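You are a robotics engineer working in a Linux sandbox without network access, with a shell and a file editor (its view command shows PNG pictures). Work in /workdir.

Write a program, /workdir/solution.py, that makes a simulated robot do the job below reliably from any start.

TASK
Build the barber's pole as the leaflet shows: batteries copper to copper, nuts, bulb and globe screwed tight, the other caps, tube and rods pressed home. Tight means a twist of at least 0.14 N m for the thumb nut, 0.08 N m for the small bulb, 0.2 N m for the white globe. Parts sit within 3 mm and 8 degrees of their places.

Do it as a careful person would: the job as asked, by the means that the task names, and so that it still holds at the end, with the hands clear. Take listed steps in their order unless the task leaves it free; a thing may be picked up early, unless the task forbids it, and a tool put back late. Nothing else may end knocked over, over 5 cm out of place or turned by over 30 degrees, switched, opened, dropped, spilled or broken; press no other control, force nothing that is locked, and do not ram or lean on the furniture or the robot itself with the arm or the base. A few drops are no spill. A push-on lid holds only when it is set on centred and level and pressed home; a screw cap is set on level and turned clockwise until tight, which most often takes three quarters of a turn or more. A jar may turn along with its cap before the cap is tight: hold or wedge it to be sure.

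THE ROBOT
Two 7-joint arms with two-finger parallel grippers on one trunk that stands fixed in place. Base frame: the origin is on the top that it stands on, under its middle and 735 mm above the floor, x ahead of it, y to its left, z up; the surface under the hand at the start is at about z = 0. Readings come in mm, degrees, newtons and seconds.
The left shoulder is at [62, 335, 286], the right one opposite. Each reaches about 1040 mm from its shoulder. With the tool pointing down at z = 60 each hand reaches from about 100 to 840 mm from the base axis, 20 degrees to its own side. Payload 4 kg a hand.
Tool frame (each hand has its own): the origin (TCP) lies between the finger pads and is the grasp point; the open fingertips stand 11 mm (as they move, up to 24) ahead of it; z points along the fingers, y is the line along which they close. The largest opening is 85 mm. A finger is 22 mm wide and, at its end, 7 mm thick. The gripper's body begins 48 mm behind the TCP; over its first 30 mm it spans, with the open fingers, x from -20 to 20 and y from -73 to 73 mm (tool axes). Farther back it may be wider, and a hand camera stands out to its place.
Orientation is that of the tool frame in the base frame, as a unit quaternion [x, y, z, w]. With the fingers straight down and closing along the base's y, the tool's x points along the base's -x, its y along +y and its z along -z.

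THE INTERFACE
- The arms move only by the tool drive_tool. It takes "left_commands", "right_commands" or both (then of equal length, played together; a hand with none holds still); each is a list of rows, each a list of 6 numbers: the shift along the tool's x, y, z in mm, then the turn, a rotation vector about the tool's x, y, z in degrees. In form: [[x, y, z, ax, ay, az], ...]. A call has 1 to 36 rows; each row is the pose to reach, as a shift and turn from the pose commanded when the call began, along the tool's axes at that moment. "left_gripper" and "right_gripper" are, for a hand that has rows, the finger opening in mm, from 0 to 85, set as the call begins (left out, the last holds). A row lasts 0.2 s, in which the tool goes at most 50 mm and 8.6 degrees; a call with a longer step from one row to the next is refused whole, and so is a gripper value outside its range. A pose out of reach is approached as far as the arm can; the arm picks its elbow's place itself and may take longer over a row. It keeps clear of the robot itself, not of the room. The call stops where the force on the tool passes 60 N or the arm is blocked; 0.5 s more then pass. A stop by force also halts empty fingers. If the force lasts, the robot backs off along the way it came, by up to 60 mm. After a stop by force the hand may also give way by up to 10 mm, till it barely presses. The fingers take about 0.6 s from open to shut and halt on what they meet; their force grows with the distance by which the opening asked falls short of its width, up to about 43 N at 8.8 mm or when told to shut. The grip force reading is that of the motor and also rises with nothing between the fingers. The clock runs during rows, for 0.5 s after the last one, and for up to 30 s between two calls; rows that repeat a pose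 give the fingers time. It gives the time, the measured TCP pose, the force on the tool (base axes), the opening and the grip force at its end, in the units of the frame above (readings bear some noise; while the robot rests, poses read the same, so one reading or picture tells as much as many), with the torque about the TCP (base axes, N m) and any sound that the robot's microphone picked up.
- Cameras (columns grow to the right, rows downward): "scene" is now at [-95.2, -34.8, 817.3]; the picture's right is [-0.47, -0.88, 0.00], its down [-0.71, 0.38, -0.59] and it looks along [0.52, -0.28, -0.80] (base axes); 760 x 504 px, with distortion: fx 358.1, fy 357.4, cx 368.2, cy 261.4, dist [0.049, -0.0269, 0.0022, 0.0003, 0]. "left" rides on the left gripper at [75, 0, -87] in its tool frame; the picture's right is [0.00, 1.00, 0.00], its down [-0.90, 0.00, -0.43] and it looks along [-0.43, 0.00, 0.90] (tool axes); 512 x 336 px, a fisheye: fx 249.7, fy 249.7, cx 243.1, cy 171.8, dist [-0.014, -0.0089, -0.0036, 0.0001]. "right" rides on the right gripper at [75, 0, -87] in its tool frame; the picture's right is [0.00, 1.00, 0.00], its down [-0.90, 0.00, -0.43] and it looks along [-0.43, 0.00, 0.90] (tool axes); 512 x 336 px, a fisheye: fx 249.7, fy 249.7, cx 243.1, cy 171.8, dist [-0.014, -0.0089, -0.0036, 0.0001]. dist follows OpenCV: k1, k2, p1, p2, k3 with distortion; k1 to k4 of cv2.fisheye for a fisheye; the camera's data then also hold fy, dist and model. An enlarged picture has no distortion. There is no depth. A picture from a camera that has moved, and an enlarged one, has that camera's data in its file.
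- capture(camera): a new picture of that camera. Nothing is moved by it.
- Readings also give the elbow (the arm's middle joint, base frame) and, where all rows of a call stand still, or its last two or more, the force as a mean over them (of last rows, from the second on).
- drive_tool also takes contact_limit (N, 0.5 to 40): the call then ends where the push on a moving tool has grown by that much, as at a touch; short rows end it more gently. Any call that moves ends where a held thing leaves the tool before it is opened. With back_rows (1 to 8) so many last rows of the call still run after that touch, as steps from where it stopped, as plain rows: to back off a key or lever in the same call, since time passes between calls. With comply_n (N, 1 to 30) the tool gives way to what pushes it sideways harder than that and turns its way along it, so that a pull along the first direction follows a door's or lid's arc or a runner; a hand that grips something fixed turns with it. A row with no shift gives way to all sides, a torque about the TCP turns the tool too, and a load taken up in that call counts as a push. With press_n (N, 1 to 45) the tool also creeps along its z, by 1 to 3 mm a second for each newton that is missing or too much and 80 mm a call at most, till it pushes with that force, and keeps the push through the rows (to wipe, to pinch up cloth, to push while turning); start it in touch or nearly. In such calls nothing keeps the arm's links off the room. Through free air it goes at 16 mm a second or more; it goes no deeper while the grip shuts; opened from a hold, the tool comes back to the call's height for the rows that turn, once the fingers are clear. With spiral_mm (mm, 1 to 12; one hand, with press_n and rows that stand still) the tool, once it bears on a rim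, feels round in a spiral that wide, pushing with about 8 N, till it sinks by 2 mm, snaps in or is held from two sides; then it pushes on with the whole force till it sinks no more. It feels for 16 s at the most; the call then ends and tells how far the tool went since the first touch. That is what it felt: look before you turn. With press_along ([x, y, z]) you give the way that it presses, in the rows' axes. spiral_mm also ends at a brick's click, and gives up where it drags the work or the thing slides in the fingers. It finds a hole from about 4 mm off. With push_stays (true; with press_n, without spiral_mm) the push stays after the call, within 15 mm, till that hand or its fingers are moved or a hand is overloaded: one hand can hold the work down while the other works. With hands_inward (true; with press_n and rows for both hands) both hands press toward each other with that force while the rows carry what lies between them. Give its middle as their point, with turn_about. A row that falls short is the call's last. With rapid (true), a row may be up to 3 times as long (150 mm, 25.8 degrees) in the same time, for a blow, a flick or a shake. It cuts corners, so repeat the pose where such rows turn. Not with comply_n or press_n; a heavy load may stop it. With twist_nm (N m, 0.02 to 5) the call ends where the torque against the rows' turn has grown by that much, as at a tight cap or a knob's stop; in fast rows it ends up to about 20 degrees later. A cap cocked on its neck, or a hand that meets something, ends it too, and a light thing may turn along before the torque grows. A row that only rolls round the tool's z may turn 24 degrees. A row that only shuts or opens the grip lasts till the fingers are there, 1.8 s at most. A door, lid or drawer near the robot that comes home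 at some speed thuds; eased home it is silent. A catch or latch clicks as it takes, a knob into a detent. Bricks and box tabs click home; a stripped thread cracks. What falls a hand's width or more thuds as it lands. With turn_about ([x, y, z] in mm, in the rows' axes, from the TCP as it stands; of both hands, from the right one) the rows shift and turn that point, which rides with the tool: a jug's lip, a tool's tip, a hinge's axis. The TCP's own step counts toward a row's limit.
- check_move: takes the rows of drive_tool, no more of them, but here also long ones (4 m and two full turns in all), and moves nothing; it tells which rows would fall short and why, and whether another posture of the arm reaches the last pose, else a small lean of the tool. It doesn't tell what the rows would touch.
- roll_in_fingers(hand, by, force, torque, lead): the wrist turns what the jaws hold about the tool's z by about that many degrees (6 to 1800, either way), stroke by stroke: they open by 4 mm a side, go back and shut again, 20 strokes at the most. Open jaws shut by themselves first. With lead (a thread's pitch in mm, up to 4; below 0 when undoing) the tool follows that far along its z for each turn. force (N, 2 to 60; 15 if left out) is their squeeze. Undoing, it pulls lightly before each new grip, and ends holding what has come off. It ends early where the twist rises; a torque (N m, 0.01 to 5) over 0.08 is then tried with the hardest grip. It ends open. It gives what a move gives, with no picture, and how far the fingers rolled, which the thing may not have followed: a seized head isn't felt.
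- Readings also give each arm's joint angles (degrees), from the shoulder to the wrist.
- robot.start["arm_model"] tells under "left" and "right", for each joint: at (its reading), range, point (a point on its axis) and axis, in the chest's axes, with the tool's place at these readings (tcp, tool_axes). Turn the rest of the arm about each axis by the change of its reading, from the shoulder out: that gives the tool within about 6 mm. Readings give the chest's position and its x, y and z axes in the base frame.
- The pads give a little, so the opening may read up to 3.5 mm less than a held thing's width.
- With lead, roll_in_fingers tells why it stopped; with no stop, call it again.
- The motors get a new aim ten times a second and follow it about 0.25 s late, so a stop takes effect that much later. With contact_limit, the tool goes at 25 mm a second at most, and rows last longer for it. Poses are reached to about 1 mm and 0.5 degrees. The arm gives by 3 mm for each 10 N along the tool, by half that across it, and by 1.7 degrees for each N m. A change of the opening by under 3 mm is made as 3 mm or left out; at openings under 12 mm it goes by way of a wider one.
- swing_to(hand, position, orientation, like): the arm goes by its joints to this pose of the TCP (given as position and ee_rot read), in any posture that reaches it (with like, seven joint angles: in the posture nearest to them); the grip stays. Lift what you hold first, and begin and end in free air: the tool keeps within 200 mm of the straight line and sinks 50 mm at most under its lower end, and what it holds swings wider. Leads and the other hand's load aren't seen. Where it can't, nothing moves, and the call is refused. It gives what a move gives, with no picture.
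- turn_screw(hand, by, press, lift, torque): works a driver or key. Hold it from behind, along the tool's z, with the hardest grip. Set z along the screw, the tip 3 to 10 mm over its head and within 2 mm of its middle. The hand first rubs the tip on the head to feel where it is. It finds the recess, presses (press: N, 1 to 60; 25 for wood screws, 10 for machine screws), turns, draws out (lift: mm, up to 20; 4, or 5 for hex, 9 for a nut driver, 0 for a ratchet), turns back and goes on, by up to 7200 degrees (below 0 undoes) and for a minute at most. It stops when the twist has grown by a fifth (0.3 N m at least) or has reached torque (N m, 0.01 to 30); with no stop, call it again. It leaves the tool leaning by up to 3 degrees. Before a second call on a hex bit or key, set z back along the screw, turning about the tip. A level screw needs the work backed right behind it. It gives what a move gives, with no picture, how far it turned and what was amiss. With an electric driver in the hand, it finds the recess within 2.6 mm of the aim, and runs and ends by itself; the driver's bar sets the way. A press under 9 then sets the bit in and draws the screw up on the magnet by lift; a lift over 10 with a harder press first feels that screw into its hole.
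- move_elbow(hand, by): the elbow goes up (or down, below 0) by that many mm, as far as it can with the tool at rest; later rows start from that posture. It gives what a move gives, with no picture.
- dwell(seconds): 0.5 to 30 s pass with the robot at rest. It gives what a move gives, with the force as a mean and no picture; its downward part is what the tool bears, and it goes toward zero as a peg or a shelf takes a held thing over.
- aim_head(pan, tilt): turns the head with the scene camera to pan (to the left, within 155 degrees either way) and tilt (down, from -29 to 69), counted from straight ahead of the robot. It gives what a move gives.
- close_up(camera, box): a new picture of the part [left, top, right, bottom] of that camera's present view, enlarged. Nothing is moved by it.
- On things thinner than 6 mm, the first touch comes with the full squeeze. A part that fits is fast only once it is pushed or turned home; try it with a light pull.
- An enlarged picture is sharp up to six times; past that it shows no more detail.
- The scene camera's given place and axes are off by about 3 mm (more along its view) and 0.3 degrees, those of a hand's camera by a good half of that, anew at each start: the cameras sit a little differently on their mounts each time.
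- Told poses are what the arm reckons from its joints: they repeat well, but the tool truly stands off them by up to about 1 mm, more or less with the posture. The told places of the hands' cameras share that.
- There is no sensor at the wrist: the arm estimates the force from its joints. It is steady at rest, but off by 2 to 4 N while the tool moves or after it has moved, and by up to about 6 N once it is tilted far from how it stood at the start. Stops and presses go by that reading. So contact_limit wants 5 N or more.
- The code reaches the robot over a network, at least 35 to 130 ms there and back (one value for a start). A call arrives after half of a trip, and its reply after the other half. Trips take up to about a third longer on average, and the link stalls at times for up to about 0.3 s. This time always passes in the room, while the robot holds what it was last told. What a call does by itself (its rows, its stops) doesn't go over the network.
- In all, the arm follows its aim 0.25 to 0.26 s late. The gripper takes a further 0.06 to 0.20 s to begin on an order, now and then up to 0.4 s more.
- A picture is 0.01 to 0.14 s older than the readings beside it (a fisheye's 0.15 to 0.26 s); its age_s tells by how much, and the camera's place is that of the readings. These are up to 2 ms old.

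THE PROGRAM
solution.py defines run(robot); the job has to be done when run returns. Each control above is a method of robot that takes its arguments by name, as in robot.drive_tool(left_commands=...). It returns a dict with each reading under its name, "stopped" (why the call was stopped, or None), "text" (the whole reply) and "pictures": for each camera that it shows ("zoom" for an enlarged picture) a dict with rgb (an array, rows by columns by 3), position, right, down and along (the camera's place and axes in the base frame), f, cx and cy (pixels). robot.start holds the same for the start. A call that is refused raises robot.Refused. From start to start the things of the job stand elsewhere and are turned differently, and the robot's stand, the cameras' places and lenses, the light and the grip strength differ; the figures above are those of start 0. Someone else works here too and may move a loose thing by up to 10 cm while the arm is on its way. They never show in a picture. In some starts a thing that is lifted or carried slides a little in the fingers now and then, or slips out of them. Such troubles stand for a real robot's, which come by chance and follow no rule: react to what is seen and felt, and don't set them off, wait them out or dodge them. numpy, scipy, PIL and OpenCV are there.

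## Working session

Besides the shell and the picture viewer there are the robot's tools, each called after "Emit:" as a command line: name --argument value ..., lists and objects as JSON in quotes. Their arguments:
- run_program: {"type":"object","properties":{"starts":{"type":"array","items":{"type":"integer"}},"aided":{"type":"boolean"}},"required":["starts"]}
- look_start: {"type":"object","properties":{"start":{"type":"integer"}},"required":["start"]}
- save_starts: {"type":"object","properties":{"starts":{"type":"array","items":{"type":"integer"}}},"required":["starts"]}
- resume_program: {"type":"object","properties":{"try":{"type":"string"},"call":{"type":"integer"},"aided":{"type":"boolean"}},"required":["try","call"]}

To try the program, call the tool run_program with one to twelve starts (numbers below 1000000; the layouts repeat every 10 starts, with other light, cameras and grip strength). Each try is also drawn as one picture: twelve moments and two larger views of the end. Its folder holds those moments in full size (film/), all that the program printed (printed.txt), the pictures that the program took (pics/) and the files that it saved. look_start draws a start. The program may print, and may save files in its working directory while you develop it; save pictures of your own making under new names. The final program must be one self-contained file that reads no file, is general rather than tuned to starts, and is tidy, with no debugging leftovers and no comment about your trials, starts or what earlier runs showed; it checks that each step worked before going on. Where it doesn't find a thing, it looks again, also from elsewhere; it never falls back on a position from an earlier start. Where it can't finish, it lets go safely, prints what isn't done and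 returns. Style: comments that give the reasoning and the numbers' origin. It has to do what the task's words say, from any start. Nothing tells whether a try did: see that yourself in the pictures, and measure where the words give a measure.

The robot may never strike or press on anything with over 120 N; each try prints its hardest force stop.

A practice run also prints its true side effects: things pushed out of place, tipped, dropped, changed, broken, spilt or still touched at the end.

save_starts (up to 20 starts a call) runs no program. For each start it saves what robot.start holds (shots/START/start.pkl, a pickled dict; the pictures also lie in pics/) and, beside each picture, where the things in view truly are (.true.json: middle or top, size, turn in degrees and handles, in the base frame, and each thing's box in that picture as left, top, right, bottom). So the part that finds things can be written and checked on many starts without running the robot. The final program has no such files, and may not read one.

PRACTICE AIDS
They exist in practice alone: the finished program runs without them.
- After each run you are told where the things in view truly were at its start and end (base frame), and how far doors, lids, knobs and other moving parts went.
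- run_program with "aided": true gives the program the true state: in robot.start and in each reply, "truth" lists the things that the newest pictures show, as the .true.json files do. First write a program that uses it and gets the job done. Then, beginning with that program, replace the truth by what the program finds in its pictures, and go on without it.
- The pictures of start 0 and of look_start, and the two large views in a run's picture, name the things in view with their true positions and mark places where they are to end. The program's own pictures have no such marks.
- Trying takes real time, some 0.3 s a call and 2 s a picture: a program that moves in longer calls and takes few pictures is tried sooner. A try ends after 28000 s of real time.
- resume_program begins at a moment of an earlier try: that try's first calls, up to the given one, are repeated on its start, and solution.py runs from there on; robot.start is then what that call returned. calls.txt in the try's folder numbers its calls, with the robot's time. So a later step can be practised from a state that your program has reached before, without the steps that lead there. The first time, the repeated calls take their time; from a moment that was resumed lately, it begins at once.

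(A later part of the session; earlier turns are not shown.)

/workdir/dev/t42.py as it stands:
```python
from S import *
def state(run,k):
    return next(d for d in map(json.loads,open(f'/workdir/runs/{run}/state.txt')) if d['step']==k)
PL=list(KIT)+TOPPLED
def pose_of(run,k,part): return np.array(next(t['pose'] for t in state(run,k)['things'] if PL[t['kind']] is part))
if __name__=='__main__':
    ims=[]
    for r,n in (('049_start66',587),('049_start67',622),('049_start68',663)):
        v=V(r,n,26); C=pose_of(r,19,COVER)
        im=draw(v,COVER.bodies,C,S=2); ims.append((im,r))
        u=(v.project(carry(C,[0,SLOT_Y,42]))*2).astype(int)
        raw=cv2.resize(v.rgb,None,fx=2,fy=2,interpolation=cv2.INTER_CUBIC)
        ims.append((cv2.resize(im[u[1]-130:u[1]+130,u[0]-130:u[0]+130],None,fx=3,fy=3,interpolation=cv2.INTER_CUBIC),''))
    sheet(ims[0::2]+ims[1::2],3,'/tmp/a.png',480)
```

```bash
cd /workdir; cat src/d_parts.py src/f_eyes.py
```

```text
# ----------------------------------------------------------------------------- the kit
# Shapes were measured in enlarged pictures of the parts, to about 0.3 mm.

def band(inner, outer, z):
    """Points that cover a ring."""
    return np.array([(r * math.cos(a), r * math.sin(a), z) for r in np.linspace(inner, outer, 3)
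                     for a in np.linspace(0, 2 * np.pi, 20, endpoint=False)])


def strip(x0, x1, y0, y1, z):
    return np.array([(x, y, z) for x in np.linspace(x0, x1, 8) for y in np.linspace(y0, y1, 4)])


class Part:
    """bodies: its shape, the main body first.  level: the height of its plainest outline from
    above.  patches: its colours.  period: the turn after which it looks the same (0: any).
    rest: how high it stands over the table as laid out, in the wooden rack given."""

    def __init__(self, name, bodies, level, patches, period=0, rest=0.0, rack=None, is_round=True):
        self.name, self.bodies, self.level, self.patches = name, bodies, level, patches
        self.period, self.rest, self.round = period, rest, is_round
        self.rack = rack.surface(9) - [0, 0, rest] if rack else np.zeros((0, 3))
        self.kind, self.tilt, self.lie = self, 0.0, np.eye(4)
        points, directions = seen_edges(bodies[:1] if is_round else bodies, np.array([0, 0, 2000.0]), 1.5)
        near = (abs(points[:, 2] - level) < 14) & (abs(directions[:, 2]) < 0.5)
        self.outline = points[near], directions[near]
        self.radius = np.hypot(*points[:, :2].T).max()
        self.cloud = np.vstack([body.surface(9) for body in bodies])
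        self.box = self.cloud.min(axis=0), self.cloud.max(axis=0)
        self.height = self.box[1][2]
        self.top = bodies           # what shows of it in the fingers
        self.room = 22 if self.height > 100 else 14     # left under it: a long part can slide that far and stay held
        rolls = len(bodies) == 1 and isinstance(bodies[0], Lathe) and not is_round
        self.slopes = ["ay"] if rolls else ["ax", "ay"] if self.height < 100 else []    # how it may lean on something


class Toppled(Part):
    """A part of that kind as it lies after a fall: spun about its axis, then tilted over toward x.
    Its frame is on the table, under the point of its axis that is middle from its bottom.  width:
    its width there.  grip: where on its axis it is taken to be stood up, if not there.  ribbed:
    it shows lines along its axis, which tell its heading better than its squat outline."""

    def __init__(self, kind, tilt, middle, width, colour, spin=0, grip=None, period=360, ribbed=False):
        lie = turn(y=tilt) @ turn(z=spin) @ shift(z=-middle)
        cloud = carry(lie, kind.cloud)
        axis, top = -cloud[:, 2].min(), np.ptp(cloud[:, 2])
        lie = shift(z=axis) @ lie
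        if tilt == 180:
            level, period, patch = top, 0, band(0.28 * width, 0.4 * width, top)
        else:
            level, patch = axis, strip(0.6 * cloud[:, 0].min(), 0.6 * cloud[:, 0].max(), -width / 4, width / 4, axis + 0.4 * width)
        super().__init__(kind.name, [body.moved(lie) for body in kind.bodies], level, [(colour, patch)], period, is_round=not period)
        self.kind, self.tilt, self.lie, self.width = kind, tilt, lie, width
        self.axis, self.grip = axis, carry(lie, [0, 0, grip or middle])
        self.reverse = shift(x=self.box[0][0] + self.box[1][0]) @ turn(z=180)       # end for end
        if ribbed:
            self.outline = np.vstack([self.outline[0], patch]), np.vstack([self.outline[1], np.tile([1, 0, 0], (len(patch), 1))])


STUD_X, BAY_Y, SOCKET_XY, PIN_Y, SLOT_Y = 64.0, 42.0, 32.5, 64.0, -65.0
FLOOR_Z, DECK_Z = 12.0, 32.7        # the tops of the foot's plate and of the cover
CORNERS = [(x * SOCKET_XY, y * SOCKET_XY) for x, y in ((1, 1), (-1, 1), (-1, -1), (1, -1))]

FOOT = Part("iron foot", [Lathe([(0, 0), (88, 0), (88, 10), (86, FLOOR_Z), (0, FLOOR_Z)])]
            + [Lathe([(0, 12), (7, 12), (7, 42), (3, 42), (3, 57.5), (2, 59), (0, 59)], shift(x)) for x in (-STUD_X, STUD_X)]
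            + [Block((x - 1.3, y - 7, 12), (x + 1.3, y + 7, 29.5)) for x in (-27, 27) for y in (-BAY_Y, BAY_Y)],
            12, [("dark", band(20, 80, 12))], period=180)
COVER = Part("red cover", [Lathe([(5.6, 30), (85, 0), (85, 28), (84, 31), (81, DECK_Z), (26, DECK_Z), (26, 46),
                                  (23, 46), (23, DECK_Z), (5.6, DECK_Z)])]
             + [post(8.3, DECK_Z, 42, x, y, bore=5.2) for x, y in CORNERS]
             + [post(3.8, DECK_Z - 0.1, DECK_Z + 0.1, x) for x in (-STUD_X, STUD_X)] + [post(2.1, DECK_Z, 42, 0, PIN_Y)]
             + [Block((-21.5, SLOT_Y + y - 1.15, DECK_Z), (21.5, SLOT_Y + y + 1.15, 42)) for y in (-5, 5)]
             + [Block((x - 1.5, SLOT_Y - 3.1, DECK_Z), (x + 1.5, SLOT_Y + 3.1, 42)) for x in (-20.2, 20.2)],
             DECK_Z, [("red", band(56, 78, DECK_Z))], period=360)
BATTERY = Part("battery", [Lathe([(0, -25), (12, -25), (12.9, -24), (12.9, 8.5), (13, 8.5), (13, 22.5), (12, 23.5), (3, 23.5), (3, 25), (0, 25)], shift(z=13) @ turn(y=90))], 13,
               [("blue", strip(-20, 4, -9, 9, 20)), ("copper", strip(12, 21, -9, 9, 20))], period=360,
               rest=6, rack=Block((-34, -23, 0), (34, 23, 9)), is_round=False)
MOTOR = Part("motor", [Lathe([(0, 12), (16.5, 12), (16.5, 21.5), (16, 22), (5, 22), (5, 24), (3, 24), (3, 46.5), (2, 48), (0, 48)]),
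                       Block((-19.8, -16.8, 0.6), (19.8, 16.8, 11.4))],
             22, [("grey", band(7, 14, 22))], period=180)
NUT = Part("thumb nut", [post(10.5, 0, 14, bore=3.4)], 14, [("brass gleam", band(5.5, 8.5, 14)), ("hole", band(0, 0.8, 14))])
KNOB = Part("switch cap", [Lathe([(0, 0), (9.5, 0), (9.5, 15), (8.6, 16), (0, 16)])], 15, [("dark", band(0, 7, 16)), ("wood", band(17, 19, 0))])
DISC = Part("drive disc", [Lathe([(0, 0), (21.5, 0), (21.5, 4), (18.6, 4), (18.6, 8), (16.6, 10), (8, 10), (8, 29), (7.3, 30), (0, 30)])], 4,
            [("dark", band(3, 16, 12))])
DRUM = Part("striped drum", [post(21.2, 0, 140, bore=19)], 140, [("white", band(19.7, 20.3, 140))])
TUBE = Part("clear tube", [post(29.4, 0, 160, bore=26.7)], 160, [("glass", band(27.8, 28.7, 160))])
ROD = Part("guard rod", [Lathe([(0, 0), (5, 0), (5, 160), (3.5, 160), (3.5, 169), (1.5, 172), (0, 172)])], 160,
           [("steel", band(1, 4, 163)), ("wood", band(10, 13, 160))], rest=6, rack=post(45, 0, 32))
ROD.top = [Lathe([(0, 150), (5, 150), *ROD.bodies[0].profile[2:]])]
TUBE.top = [post(29.4, 110, 160, bore=26.7)]        # lower down, its wall bends the view
PLATE = Part("blue top plate", [Lathe([(0, 0), (26.5, 0), (26.5, 7), (56, 7), (56, 10.5), (55, 12), (25.5, 12), (25.5, 23.5), (18.3, 23.5), (18.3, 32.3),
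                                       (13.5, 32.3), (13.5, 12), (0, 12)])]
             + [post(4.3, 11.9, 12.1, x, y) for x, y in CORNERS], 12, [("blue", band(32, 52, 12))], period=90)
HOLDER = Part("lamp holder", [Lathe([(0, 0), (13, 0), (13, 20.7), (12.8, 21), (13, 21.3), (13, 32), (12.4, 32.8), (7.1, 32.8), (7.1, 21.5), (0, 21.5)])],
              32, [("white", band(8.5, 11.5, 33))])
BULB = Part("bulb", [Lathe([(0, 0), (3.7, 0), (6.5, 3), (6.5, 13.3), (7.5, 13.3), (11.5, 20.5), (11.5, 35), (10.3, 37.7), (4, 43.8), (0, 43.8)])], 33,
            [("yellow", band(1, 9, 40))], rest=3, rack=post(19, 0, 16))
GLOBE = Part("white globe", [Lathe([(0, 0), (22.7, 0)] + [(30.1 * math.cos(a), 31 + 30.1 * math.sin(a)) for a in np.radians(np.arange(-41, 86, 14))]
                                   + [(3, 61.1), (3, 67.5), (2.1, 69), (0, 69)])], 31, [("white", band(10, 22, 52))])
FINIAL = Part("brass finial", [Lathe([(0, 0), (7, 0), (7, 7.5), (5, 10.5), (8.9, 15), (8.9, 19.5), (1, 27.8), (0, 27.8)])], 19,
              [("brass", band(1, 7, 22))])
SIGN = Part("sign", [Block((inset - 29.7, -2.5 - inset / 50, 10 + inset), (29.7 - inset, 2.5 + inset / 50, 40 - inset))
                     for inset in (0, 0.9, 2.6)] + [Block((-18, -2.4, 0), (18, 2.4, 10))],      # the board, its red border, the tab
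            40, [("white", strip(-26, 26, -0.8, 0.8, 40)), ("wood", band(38, 42, 20))],
            period=180, rest=5.5, rack=Block((-30, -20, 0), (30, 20, 16)), is_round=False)
SIGN.top = SIGN.bodies[:3]

KIT = {FOOT: 1, BATTERY: 2, MOTOR: 1, COVER: 1, NUT: 2, KNOB: 1, DISC: 1, DRUM: 1, TUBE: 1, ROD: 4,
       PLATE: 1, HOLDER: 1, BULB: 1, GLOBE: 1, FINIAL: 1, SIGN: 1}

# The ways in which parts come to rest.  The drum and the tube are stood up by their upper ends,
# where their walls miss the palm.
TOPPLED = [
    Toppled(MOTOR, 90, 11, 39.6, "grey", spin=90), Toppled(MOTOR, 108, 11, 33.4, "grey"),
    Toppled(NUT, 90, 7, 20.7, "brass gleam", period=180, ribbed=True), Toppled(NUT, 180, 7, 20.7, "brass gleam"),
    Toppled(KNOB, 90, 8, 19.3, "dark", period=180, ribbed=True), Toppled(KNOB, 180, 8, 19.3, "dark"),
    Toppled(DISC, 118, 3, 43, "dark"),
    Toppled(DRUM, 90, 70, 42, "red white blue", grip=115, period=180),
    Toppled(TUBE, 90, 80, 58.8, "glass wood", grip=135, period=180), Toppled(TUBE, 180, 140, 58.8, "glass wood"),
    Toppled(ROD, 90, 84, 10, "steel"),
    Toppled(HOLDER, 90, 16, 26, "white"), Toppled(HOLDER, 180, 16, 26, "white"),
    Toppled(BULB, 90, 26, 23, "yellow"),
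    Toppled(FINIAL, 83, 15, 17.8, "brass"),
    Toppled(SIGN, 90, 23, 60, "white", spin=90),
]
UPSIDE_DOWN = {part.kind: part for part in TOPPLED if part.tilt == 180}


class Hold:
    """How a part is taken.  tips: the height on the part down to which the fingertips go.
    width: the part's width there.  yaws: the tool's yaws on the part (None: any).  squeeze:
    by how much the fingers are told to shut past the width (None: all the way).  aside: how
    far from the middle of the pads it lies.  along: where on the part's x axis."""

    def __init__(self, tips, width, yaws=None, squeeze=None, spare=14.0, aside=0.0, along=0.0):
        self.tips, self.width, self.yaws, self.squeeze, self.aside, self.along = tips, width, yaws, squeeze, aside, along
        self.shut = 0.0 if squeeze is None else width - squeeze
        self.open = width + spare


HOLDS = {
    BATTERY: Hold(5, 25.8, (0, 180), spare=10),         # the other battery lies 26 mm off
    MOTOR: Hold(13, 33, (90, 270)),                     # the fingers stay clear of the batteries
    COVER: Hold(DECK_Z + 2, 52, (0, 90, 180, 270)),     # by its ring, between the sockets
    NUT: Hold(2.5, 20.5),
    KNOB: Hold(3, 19.5),
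    DISC: Hold(14, 16),                                 # the fingertips stay over the cover's ring
    DRUM: Hold(108, 42, squeeze=4),                     # card
    TUBE: Hold(128, 58.8),
    ROD: Hold(133, 10, spare=10, aside=-4),             # aside, as the fingers pass close by the tube
    PLATE: Hold(14, 51, (0, 90, 180, 270)),             # by its lower boss, between the rods' tips
    HOLDER: Hold(23, 26),                               # the rest of it goes into the plate
    BULB: Hold(19, 23),
    GLOBE: Hold(19, 60, spare=16),
    FINIAL: Hold(7, 17.8),
    SIGN: Hold(20, 60, (90, 270), spare=12),
}
HOLDS.update({part: Hold(max(part.axis - 9, 1), part.width, None if part.round else (0, 180), HOLDS[part.kind].squeeze)
              for part in TOPPLED})


def holds_of(part):
    """The usual hold, and others for a part that has rolled up to something: a long one nearer
    to its ends, a short one end to end."""
    hold, (low, high) = HOLDS[part], (corner[0] for corner in part.box)
    if part.round or not (part.tilt or part is BATTERY):
        return [hold]
    if high - low > 100:
        return [hold] + [Hold(hold.tips, hold.width, hold.yaws, hold.squeeze, along=share * high) for share in (0.35, -0.35, 0.65, -0.65)]
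    return [hold, Hold(hold.tips, high - low, (90, 270), spare=10, along=(low + high) / 2)]


class Seat:
    """Where a part goes: at place on its support.  rim: how high over its place it stands if it
    misses.  clear: how high it has to be brought in.  snaps: it is a push fit.  thread: its
    pitch, the turns that it takes, and the twist in N m to which it is tightened.  marks: what
    the place is found by, if not by the support's own shape."""

    def __init__(self, part, support, place, rim, clear=0.0, rests=0.0, snaps=False, thread=None, marks=None):
        self.part, self.support, self.place, self.snaps, self.thread = part, support, place, snaps, thread
        self.rim, self.clear, self.marks = rim, max(rim, clear), marks
        self.on_top = support in (PLATE, HOLDER, GLOBE)
        self.feels = part in (BATTERY, MOTOR, COVER, NUT, KNOB, DISC)
        self.rests = rests or (thread[0] * thread[1] if thread else 1.0 if snaps else 0.0)


CAGE = [post(29.4, DECK_Z + 150, DECK_Z + 160, bore=26.7)] + [
    Lathe(ROD.bodies[0].profile, shift(x, y, DECK_Z)) for x, y in CORNERS]

# The leaflet's steps.  The bay at +y has its copper contact at +x, and so has a battery its copper end.
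SEATS = [
    *(Seat(BATTERY, FOOT, turn(z=yaw) @ shift(0, BAY_Y, FLOOR_Z), 18) for yaw in (180, 0)),
    Seat(MOTOR, FOOT, shift(z=FLOOR_Z), 7),
    Seat(COVER, FOOT, shift(z=13.3), 17, clear=47, marks=FOOT.bodies[1:3]),
    *(Seat(NUT, FOOT, shift(x, 0, 46), 13, thread=(1.0, 6.05, 0.2), marks=[stud])
      for x, stud in zip((-STUD_X, STUD_X), FOOT.bodies[1:3])),
    Seat(KNOB, COVER, shift(0, PIN_Y, DECK_Z), 10, snaps=True, marks=COVER.bodies[7:8]),
    Seat(DISC, MOTOR, shift(z=39), 9, snaps=True, marks=MOTOR.bodies[:1]),
    Seat(DRUM, DISC, shift(z=4), 6, clear=26, marks=DISC.bodies),
    Seat(TUBE, COVER, shift(z=DECK_Z), 14, clear=150, snaps=True),
    *(Seat(ROD, COVER, shift(x, y, DECK_Z), 10, snaps=True) for x, y in CORNERS),
    Seat(PLATE, COVER, shift(z=DECK_Z + 153), 12, clear=19, snaps=True, marks=CAGE),
    Seat(HOLDER, PLATE, shift(z=12), 21, rests=13, snaps=True),
    Seat(BULB, HOLDER, shift(z=20.5), 13, thread=(2.5, 3.0, 0.13), marks=HOLDER.bodies),
    Seat(GLOBE, PLATE, shift(z=24), 9, clear=55, thread=(3.0, 2.0, 0.28)),
    Seat(FINIAL, GLOBE, shift(z=61), 8, snaps=True, marks=GLOBE.bodies),
    Seat(SIGN, COVER, shift(0, SLOT_Y, DECK_Z), 10, marks=COVER.bodies[8:]),
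]

class Eyes:
    """The right hand's camera."""

    def __init__(self, arm):
        self.arm = arm
        self.lens = arm.robot.start["pictures"]["right"]
        self.mount = CAMERA     # its pose in the tool's frame
        self.offsets = []

    def picture(self, point, half):
        """An enlargement that shows half mm to either side of the point."""
        x, y, z = carry(inv(self.arm.pose @ CAMERA), point)
        # The fisheye's pixels go by the angle from its axis; its distortion is too small to matter here.
        aside = math.hypot(x, y) + 1e-9
        u, v = np.array([self.lens["cx"], self.lens["cy"]]) + self.lens["f"] * math.atan2(aside, z) / aside * np.array([x, y])
        w = max(self.lens["f"] * math.atan2(half, math.hypot(aside, z)), 30)
        rows, columns = self.lens["rgb"].shape[:2]
        u, v = np.clip(u, w / 2, columns - w / 2), np.clip(v, w / 2, rows - w / 2)
        box = [max(u - w, 0), max(v - w, 0), min(u + w, columns - 1), min(v + w, rows - 1)]
        picture = self.arm.robot.close_up(camera="right", box=[int(round(edge)) for edge in box])["pictures"]["zoom"]
        return View(picture, self.tool_at(picture), self.mount, self.arm.opening)

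    def tool_at(self, picture):
        """The tool's pose at a picture.  The camera's told axes have a digit more than the tool's,
        but stand off them by a fixed turn in the base frame, which no error of its mount can stand
        for: the mean over all pictures takes that out."""
        tool = self.arm.pose
        axes = np.c_[picture["right"], picture["down"], picture["along"]] @ CAMERA[:3, :3].T
        self.offsets.append(Rotation.from_matrix(axes @ tool[:3, :3].T).as_rotvec(degrees=True))
        tool[:3, :3] = turn(*(self.offsets[-1] - np.mean(self.offsets, axis=0)))[:3, :3] @ tool[:3, :3]
        return tool
```

```bash
cd /workdir; cat src/h_find.py
```

```text
# ----------------------------------------------------------------------------- finding things

def nearest(pose, part, yaw):
    """Of the poses in which the part looks as it does in this one, that nearest to the yaw."""
    return pose @ turn(z=yaw - yaw_of(pose) - wrap(yaw - yaw_of(pose), part.period)) if part.period else pose


class Finder(Mover):
    """Finds the parts with the right hand's camera."""

    # Two arcs round the shoulder (radius, bearing, the tool's lean) cover all that the arm reaches
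    # of the table: from 540 mm up, a picture shows 270 mm to either side.
    SURVEY = [(560, bearing, 25.5) for bearing in (-20, 5, 30, 55, 80)] + [(325, bearing, 12) for bearing in (80, 45, 10)]

    def __init__(self, robot):
        super().__init__(robot)
        self.eyes = Eyes(self.arm)
        self.hull, self.spots = None, []        # the outline of the kit, and places that are sure to be on the table

    def survey_pose(self, radius, azimuth, lean):
        return camera_at(np.r_[SHOULDER[:2], 0] + carry(turn(z=azimuth), [radius, 0, 540]), azimuth + 180, lean)

    def survey(self, turned):
        views = []
        for radius, azimuth, lean in self.SURVEY:
            self.travel(self.survey_pose(radius, azimuth + turned, lean), grip=85)
            views.append(self.eyes.picture(carry(self.arm.pose @ CAMERA, [0, 0, 500]), 266))
        return views

    def standing(self, part, pose):
        """The known things that would be in the way of this part."""
        return [thing for thing in self.things if apart(pose, thing.pose) < 0.75 * (part.radius + thing.part.radius)]

    def sightings(self, views, guesses):
        """(score, part, pose) for pairs of a part and the height that it stands at, best first.
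        What a second picture bears out counts for more."""
        found = []
        for part, rest in guesses:
            seen = [(score, pose, view) for view in views for score, pose in
                    search(view, part, view.eye[:2], 0.6 * (view.eye[2] - part.level - rest) + 10, rest, KIT[part.kind] + 2)]
            for score, pose, view in seen:
                second = max((s for s, other, where in seen if where is not view and apart(pose, other) < 7), default=0)
                found.append((score + 0.4 * second, part, pose))
        return sorted((entry for entry in found if entry[0] > 0.3), key=lambda entry: -entry[0])

    def take_stock(self):
        """Finds the whole kit, in up to three rounds from different places."""
        wanted = [part for part, count in KIT.items() for _ in range(count)]
        for turned in (0, 12, -7):
            for score, part, pose in self.sightings(self.survey(turned), {(part, part.rest) for part in wanted}):
                if part in wanted and not self.standing(part, pose):
                    wanted.remove(part)
                    self.things.append(Thing(part, pose))
                    log('stock %.2f' % score, part.name, pose[:2, 3].round(), round(yaw_of(pose)))
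            if not wanted:
                return
        raise Trouble("not found: " + ", ".join(part.name for part in wanted))

    def map_table(self, foot):
        """The racks stay where their parts were found.  The kit is laid out along the table, all
        between its parts is table, and the leaflet leans on an easel behind the cover and the batteries."""
        places = np.float32([thing.pose[:2, 3] for thing in self.things])
        x, y = np.linalg.svd(places - places.mean(axis=0))[2][0]
        table = upright(*foot.pose[:2, 3], 0, math.degrees(math.atan2(y, x)) + 180 * (y > 0))
        front = min([-130] + [(inv(table) @ thing.pose)[1, 3] - thing.part.radius - 25
                              for thing in self.things if thing.part in (COVER, BATTERY)])
        easel = [(x, front - back, z) for x in range(45, 600, 20) for back in range(0, 160, 10) for z in range(int(1.6 * back), -1, -20)
                 if x < 50 or z > 1.6 * back - 20]
        self.fixed = np.vstack([OWN_BODY, carry(table, easel)] + [carry(thing.pose, thing.part.rack) for thing in self.things])
        self.hull = cv2.convexHull(places)
        self.spots = [spot for spot in carry(table, [(x, y, 0) for x in range(-450, 451, 30) for y in range(-240, 241, 30)])
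                      if self.outside(spot) < -25]

    def outside(self, point):
        """How far the point lies outside the kit as it was laid out."""
        return -cv2.pointPolygonTest(self.hull, point[:2].tolist(), True)

    def hover(self, point, distance, yaw, slant=0.0):
        """Takes the camera over the point, at about this distance and yaw: straight over it, or
        drawn back by that share of the distance."""
        grip = 50 if self.arm.opening < 30 and not self.carried else None       # shut fingers block the view
        points = self.obstacles()
        options = sorted(itertools.product(range(0, 240, 30), (0, 12, -12, 25), range(-180, 180, 15)),
                         key=lambda option: option[0] + 2 * abs(option[1]) + abs(option[2]) * (0.5 + 3 * slant))
        for higher, lean, turned in options:
            pose = camera_at(point + carry(turn(z=yaw + turned), [-slant, 0, 1]) * (distance + higher), yaw + turned, lean)
            if reachable(pose) and self.gap([pose], grip or self.arm.opening, points) > 20:
                return self.travel(pose, grip=grip)
        raise Trouble("the camera cannot get over a place")

    def screens(self, frame, *but):
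        """The bodies of what is built or carried, in the given frame.  The tube hides nothing."""
        return [body.moved(inv(frame) @ thing.pose) for thing in self.things
                if (thing.built or thing.held is not None) and thing.part is not TUBE and thing not in but
                for body in thing.part.bodies]

    def locate(self, thing, yaw):
        """Measures a thing that stands within 18 mm of where it was."""
        part, point = thing.part, carry(thing.pose, [0, 0, thing.part.level])
        self.hover(point, 175 + part.radius, yaw)
        found = search(self.eyes.picture(point, part.radius + 22), part, point[:2], 18, thing.pose[2, 3])
        log(' close look', part.name, [(round(s, 2), T[:2, 3].round(1).tolist(), round(yaw_of(T), 1)) for s, T in found[:2]])
        if not found or found[0][0] < 0.35:
            raise Trouble(f"{thing} is not where it was")
        thing.pose = nearest(found[0][1], part, yaw_of(thing.pose))

    def floors(self, point, beyond):
        """The heights of the table, and of the flat tops that come this near to the point."""
        return [0.0] + [thing.pose[2, 3] + thing.part.level for thing in self.things
                        if thing.part in (FOOT, COVER, PLATE) and not thing.astray
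                        and np.linalg.norm(thing.pose[:2, 3] - point[:2]) < thing.part.radius + beyond]

    def guesses(self, thing, point, beyond):
        """How and how high a thing that has gone astray may rest near the point."""
        lies = [part for part in TOPPLED if part.kind is thing.kind and part.tilt < 180]
        return list(itertools.product([thing.kind] + lies, self.floors(point, beyond))) + [
            (thing.kind, home[2, 3]) for home in thing.homes if home[2, 3] and np.linalg.norm(home[:2, 3] - point[:2]) < 25]

    def places(self, thing):
        """Where to look for a thing: where it was, then round there, then all over the table.  Near
        places come first, and those far outside the kit last: the table's edge looks like a rod."""
        def doubt(sighting):
            score, _, pose = sighting
            return apart(pose, tried[0]) / 2000 + max(self.outside(pose[:3, 3]) - 40, 0) / 125 - score

        tried, was = [thing.pose], thing.pose[:3, 3]
        yield was
        for turned in (None, 0, 12):
            if turned is None:
                point = np.r_[was[:2], max(self.floors(was, 0)) / 2]
                self.hover(point, 400, tilt_and_yaw(self.arm.aim)[1])
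                seen = self.sightings([self.eyes.picture(point, 210)], self.guesses(thing, was, 120))
            else:
                seen = self.sightings(self.survey(turned), self.guesses(thing, was, -math.inf))
            log(' seen', [(round(s, 2), p.tilt, *np.int32(T[:3, 3]).tolist()) for s, p, T in seen[:6]])
            enough = len(tried) + 4
            for _, part, pose in sorted(seen, key=doubt):
                if len(tried) < enough and self.may_be(thing, part, pose) and all(apart(pose, T) > 18 for T in tried):
                    tried.append(pose)
                    yield pose[:3, 3]

    def others_at(self, thing, part, pose):
        """The other things that are known to stand just there."""
        middle = carry(pose, [0, 0, part.level])
        return [other for other in self.things if other is not thing and other.part.radius < 35
                and apart(pose, other.pose) < other.part.radius + 3 and abs(carry(other.pose, [0, 0, other.part.level])[2] - middle[2]) < 40]

    def may_be(self, thing, part, pose):
        """Whether the place is free, or else has a thing that may have been taken for this one:
        from afar, a nut and the finial look much alike."""
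        return all(not thing.fallen and {thing.kind, other.kind} == {NUT, FINIAL} and not other.built
                   for other in self.others_at(thing, part, pose))

    def examine(self, thing, point):
        """Looks for the thing near the point from above, and then from one side, which tells how
        high it lies and how it slopes.  Returns the best account as (score, part, pose)."""
        guesses = self.guesses(thing, point, 15)
        self.hover(np.r_[point[:2], max(part.level + rest for part, rest in guesses)], 175 + thing.kind.radius, tilt_and_yaw(self.arm.aim)[1])
        eye = (self.arm.pose @ CAMERA)[2, 3]
        above = self.eyes.picture(np.r_[point[:2], 0], max((part.radius + 28) * eye / (eye - part.level - rest) for part, rest in guesses))
        found = sorted(((score, part, pose) for part, rest in guesses for score, pose in search(above, part, point[:2], 25, rest, 2)
                        if score > 0.2 and self.may_be(thing, part, pose)), key=lambda entry: -entry[0])[:4]
        log(' above', '#%d' % self.arm.robot.n, [(round(s, 2), p.tilt, *np.int32(T[:3, 3]).tolist(), round(yaw_of(T))) for s, p, T in found])
        if not found:
            return 0.0, None, None
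        _, part, pose = found[0]
        across = [tilt_and_yaw(self.arm.aim)[1]] if part.round else [yaw_of(pose) + side for side in (-90, 90)]
        middle = carry(pose, [0, 0, part.level])
        self.hover(middle, 150 + part.radius, min(across, key=lambda yaw: abs(wrist_roll(upright(*middle, yaw) @ DOWN))), slant=0.5)
        aside, accounts = self.eyes.picture(middle, part.radius + 25), []
        for _, part, pose in found:
            score, pose = weigh(above, aside, part, pose, self.screens(pose, thing))
            accounts.append((score, part, pose))
        log(' aside', [(round(s, 2), p.tilt, *T[:3, 3].round(1).tolist(), round(math.degrees(math.asin(T[2, 0])))) for s, p, T in accounts], tru(self.arm, rep.name, pose))
        score, part, pose = max(accounts, key=lambda entry: entry[0])
        if part.tilt and part.kind is ROD:
            log(' ends', [round(float(shoulder_shows((above, aside), part, T)), 3) for T in (pose, pose @ part.reverse)])
            pose = max(pose, pose @ part.reverse, key=lambda way: shoulder_shows((above, aside), part, way))
        return score, part, pose

    def find(self, thing):
        """Finds a thing that has been moved or has fallen, however it lies."""
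        best = 0.0, None, None
        for point in self.places(thing):
            with contextlib.suppress(Trouble):      # a place may be out of the camera's reach
                best = max(best, self.examine(thing, point), key=lambda entry: entry[0])
            if best[0] > 0.4:       # less is taken only for want of anything better
                break
        score, part, pose = best
        if score < 0.24:
            raise Trouble(f"{thing} is nowhere to be seen")
        for other in self.others_at(thing, part, pose):
            other.pose = thing.pose
        # Where both ends look alike: the foot stays near where it came down.
        x, y, _ = (pose - thing.pose)[:3, 3]
        heading = math.degrees(math.atan2(y, x)) if part.tilt and not thing.part.tilt else yaw_of(thing.pose)
        thing.part, thing.pose = part, nearest(pose, part, heading)

    def calibrate(self, foot):
        """The camera sits some 2 mm and 0.2 degrees off its place on the hand, and the fits are
        tighter than that.  Looks from all round the foot show the error, two heights tell a shift
        from a tilt, and with the camera instead of the tool over the foot a turn shows too."""
        ahead = bearing(foot.pose @ DOWN) + 170
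        try:
            self.locate(foot, ahead - 120)
        except Trouble:
            self.find(foot)
        middle, points, views = carry(foot.pose, [0, 0, FLOOR_Z]), self.obstacles(), []
        for yaw, height, aside in ((-120, 120, 75), (-120, 120, 0), (-120, 240, 0), (-40, 120, 75), (0, 120, 0),
                                   (0, 240, 0), (40, 120, 75), (120, 120, 75), (120, 120, 0), (120, 240, 0)):
            pose = upright(*middle, ahead + yaw) @ shift(aside, 0, height) @ DOWN
            while self.gap([pose], self.arm.opening, points) < 20:
                pose = shift(z=15) @ pose
            self.travel(pose)
            views.append(self.eyes.picture(middle, 110))
        self.eyes.mount, foot.pose = fit_mount(views, FOOT.bodies, foot.pose)
        log('mount', (inv(CAMERA)@self.eyes.mount)[:3, 3].round(2), rotvec(inv(CAMERA)@self.eyes.mount).round(2), foot.pose[:2, 3].round(2), round(yaw_of(foot.pose), 2))

    def base_of(self, seat):
        """The largest part of the work that shows from over the seat."""
        return (self.built(seat.support) if seat.support is COVER else self.built(PLATE) or self.built(COVER) or self.built(FOOT))[0]

    def sight(self, seat, yaw):
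        """Measures the work from straight over the seat, as each step may nudge it: first the whole
        of it by its largest part, then the seat by its own marks.  Returns the seat's pose."""
        support, base = self.built(seat.support)[0], self.base_of(seat)
        top = max(thing.pose[2, 3] + thing.part.height for thing in self.built())
        for attempt in range(3):
            point = carry(support.pose @ seat.place, [0, 0, seat.rim])
            self.hover(point, max(190, top + 130 - point[2]) + 40 * attempt, yaw + 30 * attempt)
            eye, middle = (self.arm.pose @ CAMERA)[2, 3], carry(base.pose, [0, 0, base.part.level])
            view = self.eyes.picture(middle, max(base.part.radius + 12, 0.36 * (eye - middle[2]) * (seat.part is PLATE)))
            pose, score = fit(view, base.part.bodies, base.pose, screens=self.screens(base.pose, base), x=5, y=5, az=4)
            log(' sight %.2f' % score, (pose - base.pose)[:2, 3].round(1), '%.1f' % wrap(yaw_of(pose) - yaw_of(base.pose)))
            if score < 0.2:
                pose = self.find_work(base, yaw)
            change = pose @ inv(base.pose)
            for thing in self.built():
                thing.pose = change @ thing.pose
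            if score < 0.2:
                continue
            if not seat.marks:
                return support.pose @ seat.place
            screens = [] if seat.part is PLATE else self.screens(support.pose, support)
            at = support.pose @ seat.place
            pose, score = fit(view, seat.marks, support.pose, frame=at, screens=screens, x=3, y=3,
                              **({"az": 3} if seat.part in (COVER, PLATE) else {}))
            log(' marks %.2f' % score, (pose @ seat.place - at)[:2, 3].round(1), '%.1f' % wrap(yaw_of(pose) - yaw_of(at)))
            if score > 0.25:
                return pose @ seat.place
        raise Trouble(f"the place of the {seat.part.name} does not show")

    def find_work(self, base, yaw):
        """The pose of the work's largest part, if someone has pushed the work aside."""
        point = carry(base.pose, [0, 0, base.part.level])
        self.hover(point, 400, yaw)
        found = search(self.eyes.picture(point, 200), base.part, point[:2], 130, base.pose[2, 3])
        log(' find work', [(round(s, 2), T[:2, 3].round(1).tolist(), round(yaw_of(T), 1)) for s, T in found[:2]])
        return nearest(found[0][1], base.part, yaw_of(base.pose)) if found and found[0][0] > 0.2 else base.pose
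```

```bash
cd /workdir; ls runs | tail -8; grep -n "^== 18" runs/050_start63/log.txt; awk '/^== 18/,0' runs/050_start63/log.txt | grep -v "^ J\|travel" | cut -c1-220 | head -70; cat src/e_vision.py | sed -n 1,299p | grep -n "^def \|^class " 
```

```text
048_start64
048_start65
049_start66
049_start67
049_start68
050_start63
050_start65
050_start69
562:== 18 the brass finial #598 t1287
== 18 the brass finial #598 t1287
 plan 22 along 0.0 w 17.8 lean 0 rolls -8 3
 sight 0.65 [-0.   0.2] -0.1
 marks 0.89 [0.1 0.3] 0.0
 close look brass finial [(0.95, [325.8, 87.5], 0.0), (0.09, [316.8, 91.3], 0.0)]
 plan 21 along 0.0 w 17.8 lean 0 rolls -18 3
 still there 0.80 [ 0. -0.  1.]
 in hand #607 [(0.71, [0.0, 0.2, -1.0])] w 17.6
 steady [-78. 301. 208. -40.] [-81. 280. 208. -40.]
  L at pinch #614 off [-1.   0.7  0.1] [-0.1 -0.3  0.4] F 0 1 4 T 0.22 0.93 -0.18 w 26.0 j 71 57 -6 133 -35 -101 -91  
  L pinched #615 off [-1.   1.3  0.1] [-0.2 -0.3  0.2] F -0 1 7 T 0.16 0.99 -0.21 w 5.3 j 71 57 -6 133 -35 -101 -91  
 work 0.70 [0.2 0.1]
 in hand #617 [(0.48, [0.0, -0.0, -1.8]), (0.48, [0.0, 0.1, -1.7])] w 17.2
  touch #619 [-0.2 -0.5  9. ] F0  
 in hand #620 [(0.49, [-0.0, 0.2, -1.7]), (0.49, [-0.0, 0.1, -1.7])] w 17.2
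  touch #622 [ 1.  -0.2  9.2] F-0  
  touch #624 [1.  1.1 9. ] F1  
  touch #626 [0.3 1.6 8.5] F0  
  touch #628 [-1.1 -0.   9.1] F1  
  touch #630 [-1.7 -0.6  9. ] F-0  
  touch #632 [ 0.7 -1.4  9.1] F1  
  touch #634 [ 2.2 -0.9  9.3] F1  
  touch #636 [2.8 0.8 9.1] F-0  
  touch #638 [0.2 1.7 8.7] F-1  
  touch #640 [1.2 2.6 2.7] F-3  
  press16 #641 [1.5 2.6 2. ] F16  
  press24 #643 [1.3 2.6 1.3] F23  
  press32 #645 [ 0.7  1.6 -4.5] F28  
  eased #647 [-0.5 -0.1  0.2] F2  
  L held #648 off [-0.9  1.3  0. ] [-0.1 -0.3  0. ] F -0 0 5 T 0.24 0.99 -0.29 w 4.8 j 71 57 -6 133 -35 -101 -91  
  L opened #649 off [-0.9  1.3  0.1] [-0.1 -0.3  0. ] F 0 1 5 T 0.25 0.93 -0.26 w 26.0 j 71 57 -6 133 -35 -101 -91  
SHORT [-4.2 -0.4 -4.4] []
 inspect 0.87 [ 0.  -0.2  2.1]  1
  on #657 [-0.1  2.5  1.2] F1  
  again18 #658 [ 1.2  1.4 -2.3] F20  
  again26 #659 [ 1.8  1.7 -3.1] F28  
  on #664 [-2.2 -3.5 -0.1] F0  
  again18 #665 [-1.  -3.1 -1.9] F18  
  again26 #666 [-0.5 -3.1 -2.5] F27  
  on #670 [-1.2  0.1  0.7] F1  
  again18 #671 [ 0.2  1.4 -0.9] F18  
  again26 #672 [ 1.7  2.4 -2.9] F26  
   HEARD pop #674
  on #677 [-0.6 -0.6 -0.2] F5  
  again18 #678 [ 1.5  1.  -1.7] F19  
  again26 #679 [ 1.8  0.7 -2.9] F27  
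   HEARD pop #680
  on #683 [ 0.7  2.4 -0.7] F5  
  again18 #684 [ 1.7  3.5 -1.4] F19  
  again26 #685 [ 2.2  3.8 -1.8] F27  
   HEARD pop #689
  on #689 [-1.1  0.5  1.1] F-0  heard: pop
  again18 #690 [ 2.2  2.8 -1.8] F18  heard: snap
  again26 #691 [ 3.1  3.6 -2.9] F27  
  on #696 [-0.9 -3.  -2.1] F1  
  again18 #697 [ 0.4 -3.5 -5. ] F20  
  again26 #698 [ 0.3 -2.2 -3.8] F27  
  on #703 [-1.2 -2.3 -1.7] F1  
  again18 #704 [ 0.4 -2.1 -4. ] F19  
  again26 #705 [-0.  -2.5 -3.9] F28  
  on #709 [-0.   1.2 -0.5] F4  
  again18 #710 [ 0.9  1.5 -2.2] F18  
  again26 #711 [ 1.4  2.  -2.7] F28  
   HEARD pop #713
  on #716 [-0.8 -2.2 -1.7] F1  
  again18 #717 [ 1.6 -0.1 -3.6] F18  
  again26 #718 [ 2.1 -0.1 -4.4] F27  
  on #722 [-1.6 -2.  -0.9] F5  
  again18 #723 [-0.9 -1.4 -1.6] F19  
  again26 #724 [ 0.2 -0.5 -2.3] F26  
23:def sample(image, uv):
30:class View:
108:def moving(x=0.0, y=0.0, z=0.0, ax=0.0, ay=0.0, az=0.0):
112:def misses(view, points, traced, camera=None):
118:def consensus(evidence, gains):
135:def fit(view, bodies, pose, frame=None, screens=(), **free):
175:def colour_match(view, part, pose):
181:def rough_places(view, part, centre, radius, count, rest):
226:def best_yaw(view, part, pose):
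234:def search(view, part, centre, radius, rest, count=4):
250:def weigh(above, aside, part, pose, screens):
268:def shoulder_shows(views, part, pose):
275:def fit_mount(views, bodies, pose):
```

```bash
cd /workdir; for r in 049_start67 049_start68 050_start69 050_start65; do echo $r; awk '/^== 18/,/^== 19/' runs/$r/log.txt | grep -v "^ J\|travel\|  L " | cut -c1-200; done
```

```text
049_start67
== 18 the brass finial #589 t1278
 plan 20 along 0.0 w 17.8 lean 0 rolls 2 -2
 sight 0.67 [-0.1 -0.5] -0.5
 marks 0.91 [0.5 0.4] 0.0
 close look brass finial [(0.92, [245.1, 126.4], 0.0)]
 plan 20 along 0.0 w 17.8 lean 0 rolls 2 -3
 still there 0.82 [ 0.  -0.  -0.5]
 in hand #598 [(0.75, [-0.0, 0.2, 0.5])] w 17.8
 steady [-86. 275. 207. -37.] [-90. 258. 207. -37.]
 work 0.69 [0.  0.5]
 in hand #608 [(0.71, [-0.0, 0.3, 0.4]), (0.71, [-0.0, 0.3, 0.4])] w 17.8
  touch #610 [-0.1  0.5  2.7] F-1  
  press16 #611 [-0.1  0.5  1.3] F17  heard: snap
  eased #612 [-0.1  0.1 -0. ] F3  
 inspect 0.85 [-0.1  0.3  0.9]  0
== 19 the sign #620 t1350
049_start68
== 18 the brass finial #632 t1350
 plan 20 along 0.0 w 17.8 lean 0 rolls 9 4
 sight 0.66 [-0.2 -0.6] -0.3
 marks 0.85 [0.2 0.3] 0.0
 close look brass finial [(0.93, [316.1, 122.1], 0.0), (0.15, [307.7, 126.5], 0.0)]
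 plan 20 along 0.0 w 17.8 lean 0 rolls 9 4
 still there 0.78 [-0.   0.   0.6]
 in hand #641 [(0.7, [0.0, 0.1, -0.7])] w 17.6
 steady [-70. 304. 207. -40.] [-73. 281. 207. -40.]
 work 0.71 [-0.1  0.2]
 in hand #650 [(0.65, [0.0, 0.2, -0.8]), (0.65, [0.0, 0.2, -0.8])] w 17.6
  touch #652 [0.1 0.  2.3] F1  
  press16 #653 [0.1 0.2 0.9] F16  heard: snap
  eased #654 [-0.2 -0.   0. ] F4  
 inspect 0.87 [-0.   0.   1.6]  0
== 19 the sign #661 t1421
050_start69
== 18 the brass finial #562 t1250
 plan 24 along 0.0 w 17.8 lean 0 rolls 80 77
 sight 0.68 [0.6 0.1] -0.4
 marks 0.82 [0.2 0.2] 0.0
 close look brass finial [(0.94, [459.3, 2.5], 0.0), (0.1, [451.5, -2.8], 0.0)]
 plan 23 along 0.0 w 17.8 lean 0 rolls 80 77
 still there 0.81 [-0.1 -0.   0.3]
 in hand #571 [(0.7, [0.0, -0.0, -0.4])] w 17.6
 steady [-67. 325. 207. -49.] [-68. 299. 207. -49.]
 work 0.71 [-0.1 -0.1]
 in hand #580 [(0.68, [0.0, 0.0, -0.4]), (0.68, [0.0, 0.0, -0.4])] w 17.6
  touch #582 [-0.  -0.   1.9] F-0  
  press16 #583 [-0.   0.1  0.3] F16  heard: snap
  eased #584 [-0.3 -0.1 -0. ] F4  
 inspect 0.84 [-0.3  0.1  2. ]  0
== 19 the sign #591 t1321
050_start65
== 18 the brass finial #619 t1381
 plan 24 along 0.0 w 17.8 lean 0 rolls 69 67
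 sight 0.63 [-0.3  0.4] -0.0
 marks 0.81 [ 0.4 -0. ] 0.0
 close look brass finial [(0.93, [406.3, 95.7], 0.0), (0.09, [409.6, 104.9], 0.0)]
 plan 23 along 0.0 w 17.8 lean 0 rolls 79 67
 still there 0.80 [0.  0.  1.1]
 in hand #628 [(0.68, [-0.0, 0.1, -1.0])] w 17.5
 steady [-59. 322. 207. -47.] [-61. 296. 207. -47.]
 work 0.63 [ 0.5 -0.1]
 in hand #637 [(0.65, [-0.0, -0.0, -1.1]), (0.65, [-0.0, 0.0, -1.1])] w 17.5
  touch #639 [0.1 0.1 2.2] F0  
  press16 #640 [0.9 0.1 0.7] F16  heard: snap
  eased #641 [-0.2  0.  -0. ] F5  
SHORT [-1.9 -0.7 -3.8] []
 inspect 0.83 [ 0.6 -0.2  1.6]  0
== 19 the sign #649 t1452
```

```bash
cd /workdir; ls runs/050_start63 | head -20; sed -n 100,175p src/e_vision.py; tail -30 runs/050_start63/printed.txt | cut -c1-250
```

```text
calls.txt
film
film.png
log.txt
pics
printed.txt
solution.py
state.txt
        a, b, c = (steep[row, best + k] for k in (-1, 0, 1))
        offset = steps[best] + 0.25 * np.clip((a - c) / np.minimum(a - 2 * b + c, -1e-9), -1, 1)
        return uv + across * offset[:, None], across, clear[row, best]


FAINT = 0.012       # change of shade per pixel at which an edge counts half: twice the grain


def moving(x=0.0, y=0.0, z=0.0, ax=0.0, ay=0.0, az=0.0):
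    return shift(x, y, z) @ turn(ax, ay, az)


def misses(view, points, traced, camera=None):
    """How many pixels the points lie off their traced edges, weighted by how clear those are."""
    uv, across, clear = traced
    return np.sum((view.project(points, camera) - uv) * across, axis=1) * clear


def consensus(evidence, gains):
    """The motion, each of its shares from -1 to 1, that brings most points onto edges.  evidence
    has a row of cells for each point; gains tell by how many cells a full share moves the point.
    The range is halved again and again, and the most promising boxes are kept."""
    rows, middle = np.arange(len(evidence)), evidence.shape[1] // 2
    corners = np.array(list(itertools.product((-1, 1), repeat=gains.shape[1])), np.float32)
    boxes, half, slack = np.zeros_like(corners[:1]), 1.0, 1
    while slack:
        half /= 2
        boxes = (boxes[:, None] + half * corners).reshape(-1, gains.shape[1])
        slack = int(half * np.median(abs(gains).sum(axis=1)))
        cells = np.clip(boxes @ np.float32(gains.T) + middle + 0.5, 0, 2 * middle).astype(int)
        promise = cv2.dilate(evidence, np.ones((1, 2 * slack + 1), np.uint8))[rows, cells].sum(axis=1)
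        boxes = boxes[np.argsort(-promise)[:2400 // len(corners)]]
    return boxes[0]


def fit(view, bodies, pose, frame=None, screens=(), **free):
    """Moves the bodies from pose till their edges lie on the picture's.  free tells how far they
    may go along and about each axis of the frame (their own, if none is given), as in x=2, az=5.
    Returns the pose and the share of the edges that the picture bears out."""
    frame = pose if frame is None else frame
    inward, limits = inv(frame) @ pose, np.array(list(free.values()), float)

    def moved(shares):
        return frame @ moving(**dict(zip(free, shares * limits))) @ inward

    def edges(at):
        points, directions = seen_edges(bodies, carry(inv(at), view.eye), max(4 * pixel, 0.8),
                                        list(screens) + view.fingers(at))
        return points, directions @ at[:3, :3].T

    pixel = view.pixel(carry(pose, bodies[0].middle))
    blur = max(0.8, 0.25 / pixel)       # in pixels: the shapes are right to about 0.25 mm
    points, directions = edges(pose)
    uv = view.project(carry(pose, points))
    if view.holds(uv).sum() < 12:
        return pose, 0.0
    flows = np.array([(view.project(carry(moved(step), points)) - view.project(carry(moved(-step), points))) / 2
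                      for step in np.eye(len(free))])
    _, across, _, _, clear = view.scan(carry(pose, points), directions, np.linalg.norm(flows, axis=2).sum(axis=0).max() + 3)
    evidence = np.minimum(cv2.GaussianBlur(np.float32(clear), (0, 1), 2 * blur) * 5 * blur, 1)
    shares = consensus(evidence, 2 * (flows * across).sum(axis=2).T)

    points, directions = edges(moved(shares))
    if len(points) < 12:
        return pose, 0.0
    for span in (2.5 * blur, 2 * blur):
        traced = view.trace(carry(moved(shares), points), directions, span)
        shares = least_squares(lambda s: np.r_[misses(view, carry(moved(s), points), traced), 0.3 * (s - shares) * limits],
                               np.float64(shares), loss="soft_l1", f_scale=0.6 * blur, max_nfev=5).x
    uv = view.project(carry(moved(shares), points))
    found, _, clear = view.trace(carry(moved(shares), points), directions, 2.5 * blur)
    borne = np.sum(clear * np.exp(-0.5 * (np.linalg.norm(found - uv, axis=1) / (1.3 * blur)) ** 2))
    return moved(shares), float(borne / max(view.holds(uv).sum(), 0.7 * len(points)))


def colour_match(view, part, pose):
the drive disc is no longer where it was.
the blue top plate slipped out of the fingers.
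```

```bash
cd /workdir; cat dev/S.py; cat dev/t45.py; cat dev/sub.py
```

```text
import glob,sys,pickle,json,time,os
sys.path.insert(0,'/workdir/dev')
for _f in sorted(glob.glob('/workdir/src/[a-y]_*.py')): exec(compile(open(_f).read(),_f,'exec'))
from PIL import Image
from meas import tile
TN={'iron pole foot':FOOT,'gear motor':MOTOR,'round battery':BATTERY,'red pole cover':COVER,'striped drum':DRUM,'open sign':SIGN,'thumb nut':NUT,'ribbed switch cap':KNOB,'drive disc':DISC,'clear tube':TUBE,'guard rod':ROD}
def truth(s):
    return [(TN[t['name']],np.array(t['centre']),t['yaw']) for t in json.load(open(f'/workdir/shots/{s%10}/pics/000_scene.true.json'))['things']]
def zl(f,mount=np.eye(4)):
    return View(pickle.load(open(f,'rb'))['pictures']['zoom'],mount)
def draw(view,bodies,pose,im=None,S=1,screens=()):
    if im is None: im=cv2.resize(view.rgb,None,fx=S,fy=S,interpolation=cv2.INTER_CUBIC)
    P,D=seen_edges(bodies,carry(inv(pose),view.eye),max(3*view.pixel(pose[:3,3]),.8),list(screens)+view.fingers(pose))
    for u in view.project(carry(pose,P)): cv2.circle(im,(int(((u[0]+.5)*S-.5)*16),int(((u[1]+.5)*S-.5)*16)),10,(0,255,0),-1,cv2.LINE_AA,4)
    return im
def pv(f,mount=np.eye(4),opening=85):
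    f=f[:-4] if f.endswith('.png') else f
    j=json.load(open(f+'.json')); j['rgb']=np.array(Image.open(f+'.png').convert('RGB'))
    C=shift(*j['position']); C[:3,:3]=Rotation.from_matrix(np.c_[j['right'],j['down'],j['along']]).as_matrix()
    return View(j,C@inv(CAMERA),CAMERA@mount,opening)
def bycall(run,n):
    d=f'/workdir/runs/{run}'; ks=[int(l.split()[0]) for l in open(d+'/calls.txt') if l.split()[-1:]==['close_up'] or ' close_up' in l]
    fs=sorted(glob.glob(d+'/pics/*_zoom.png'),key=lambda f:int(os.path.basename(f).split('_')[0])); k=min(range(len(ks)),key=lambda i:(ks[i]<n,abs(ks[i]-n)))
    return fs[k]
def mount_of(run):
    import re
    l=[l for l in open(glob.glob(f'/workdir/runs/{run}/**/log.txt',recursive=True)[0]) if l.startswith('mount')][0]
    v=[float(x) for x in re.findall(r'-?\d+\.?\d*',l)]; return moving(*v[:6])
def V(run,n,opening=50): return pv(bycall(run,n),mount_of(run),opening)
def sheet(items,cols,out,w=400):
    ims=[]
    for it in items:
        im,lab=(np.array(Image.open(bycall(*it)).convert('RGB')),'%s #%d'%it) if isinstance(it[0],str) else it
        im=cv2.resize(im,(w,int(w*im.shape[0]/im.shape[1])),interpolation=cv2.INTER_AREA); cv2.putText(im,lab,(4,14),0,.45,(255,255,0),1); ims.append(im)
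    tile(ims,cols,out)
def log(*a): print(*a)
from t42 import *
ims=[]; r='050_start63'
g=shift(z=7)@DOWN@shift(z=-tip_reach(17.8))
for n in (607,617,620):
    v=V(r,n,17.5); tool=v.tool; P=tool@inv(g); out=[]
    for free in (dict(z=4),dict(z=4,ay=20),dict(z=4,x=4),dict(z=4,x=4,ay=20)):
        t=time.process_time(); p,s=fit(v,FINIAL.top,P,frame=tool,y=1.5,**free); d=inv(tool)@p@inv(inv(tool)@P)
        out.append('%.2f %s ay%.1f foot%s %.2fs'%(s,d[:3,3].round(1),rotvec(d)[1],(inv(tool)@p-inv(tool)@P)[:3,3].round(1),time.process_time()-t))
        if n!=620 and len(free)==2 and 'ay' in free: ims.append((draw(v,FINIAL.bodies,p,S=2),str(n)))
    print(n,*out,sep='\n   ')
v=V(r,736,26); C=pose_of(r,19,COVER); seat=SEATS[19]
im=draw(v,COVER.bodies,C,S=3); u=(v.project(carry(C,[0,SLOT_Y,42]))*3).astype(int); ims.append((im[max(u[1]-200,0):u[1]+200,u[0]-200:u[0]+200].copy(),'slot'))
for dx,dy in ((0,0),(1,1),(-1,-1.5),(1.5,-1)):
    C2=shift(dx,dy)@C; at=C2@seat.place
    p,s=fit(v,seat.marks,C2,frame=at,x=3,y=3); print(r,'%.2f'%s,(inv(C)@p)[:2,3].round(2),end=' | ')
sheet(ims,3,'/tmp/a.png',520)
def sub(f,a,b,n=1):
    f=f if '/' in f else '/workdir/src/'+f
    s=open(f).read(); assert s.count(a)>=1,(f,a); open(f,'w').write(s.replace(a,b) if n==0 else s.replace(a,b,n))
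def between(f,a,b,new):
    f=f if '/' in f else '/workdir/src/'+f
    s=open(f).read(); i=s.index(a); j=len(s) if b is None else s.index(b,i+1); open(f,'w').write(s[:i]+new+s[j:])
```

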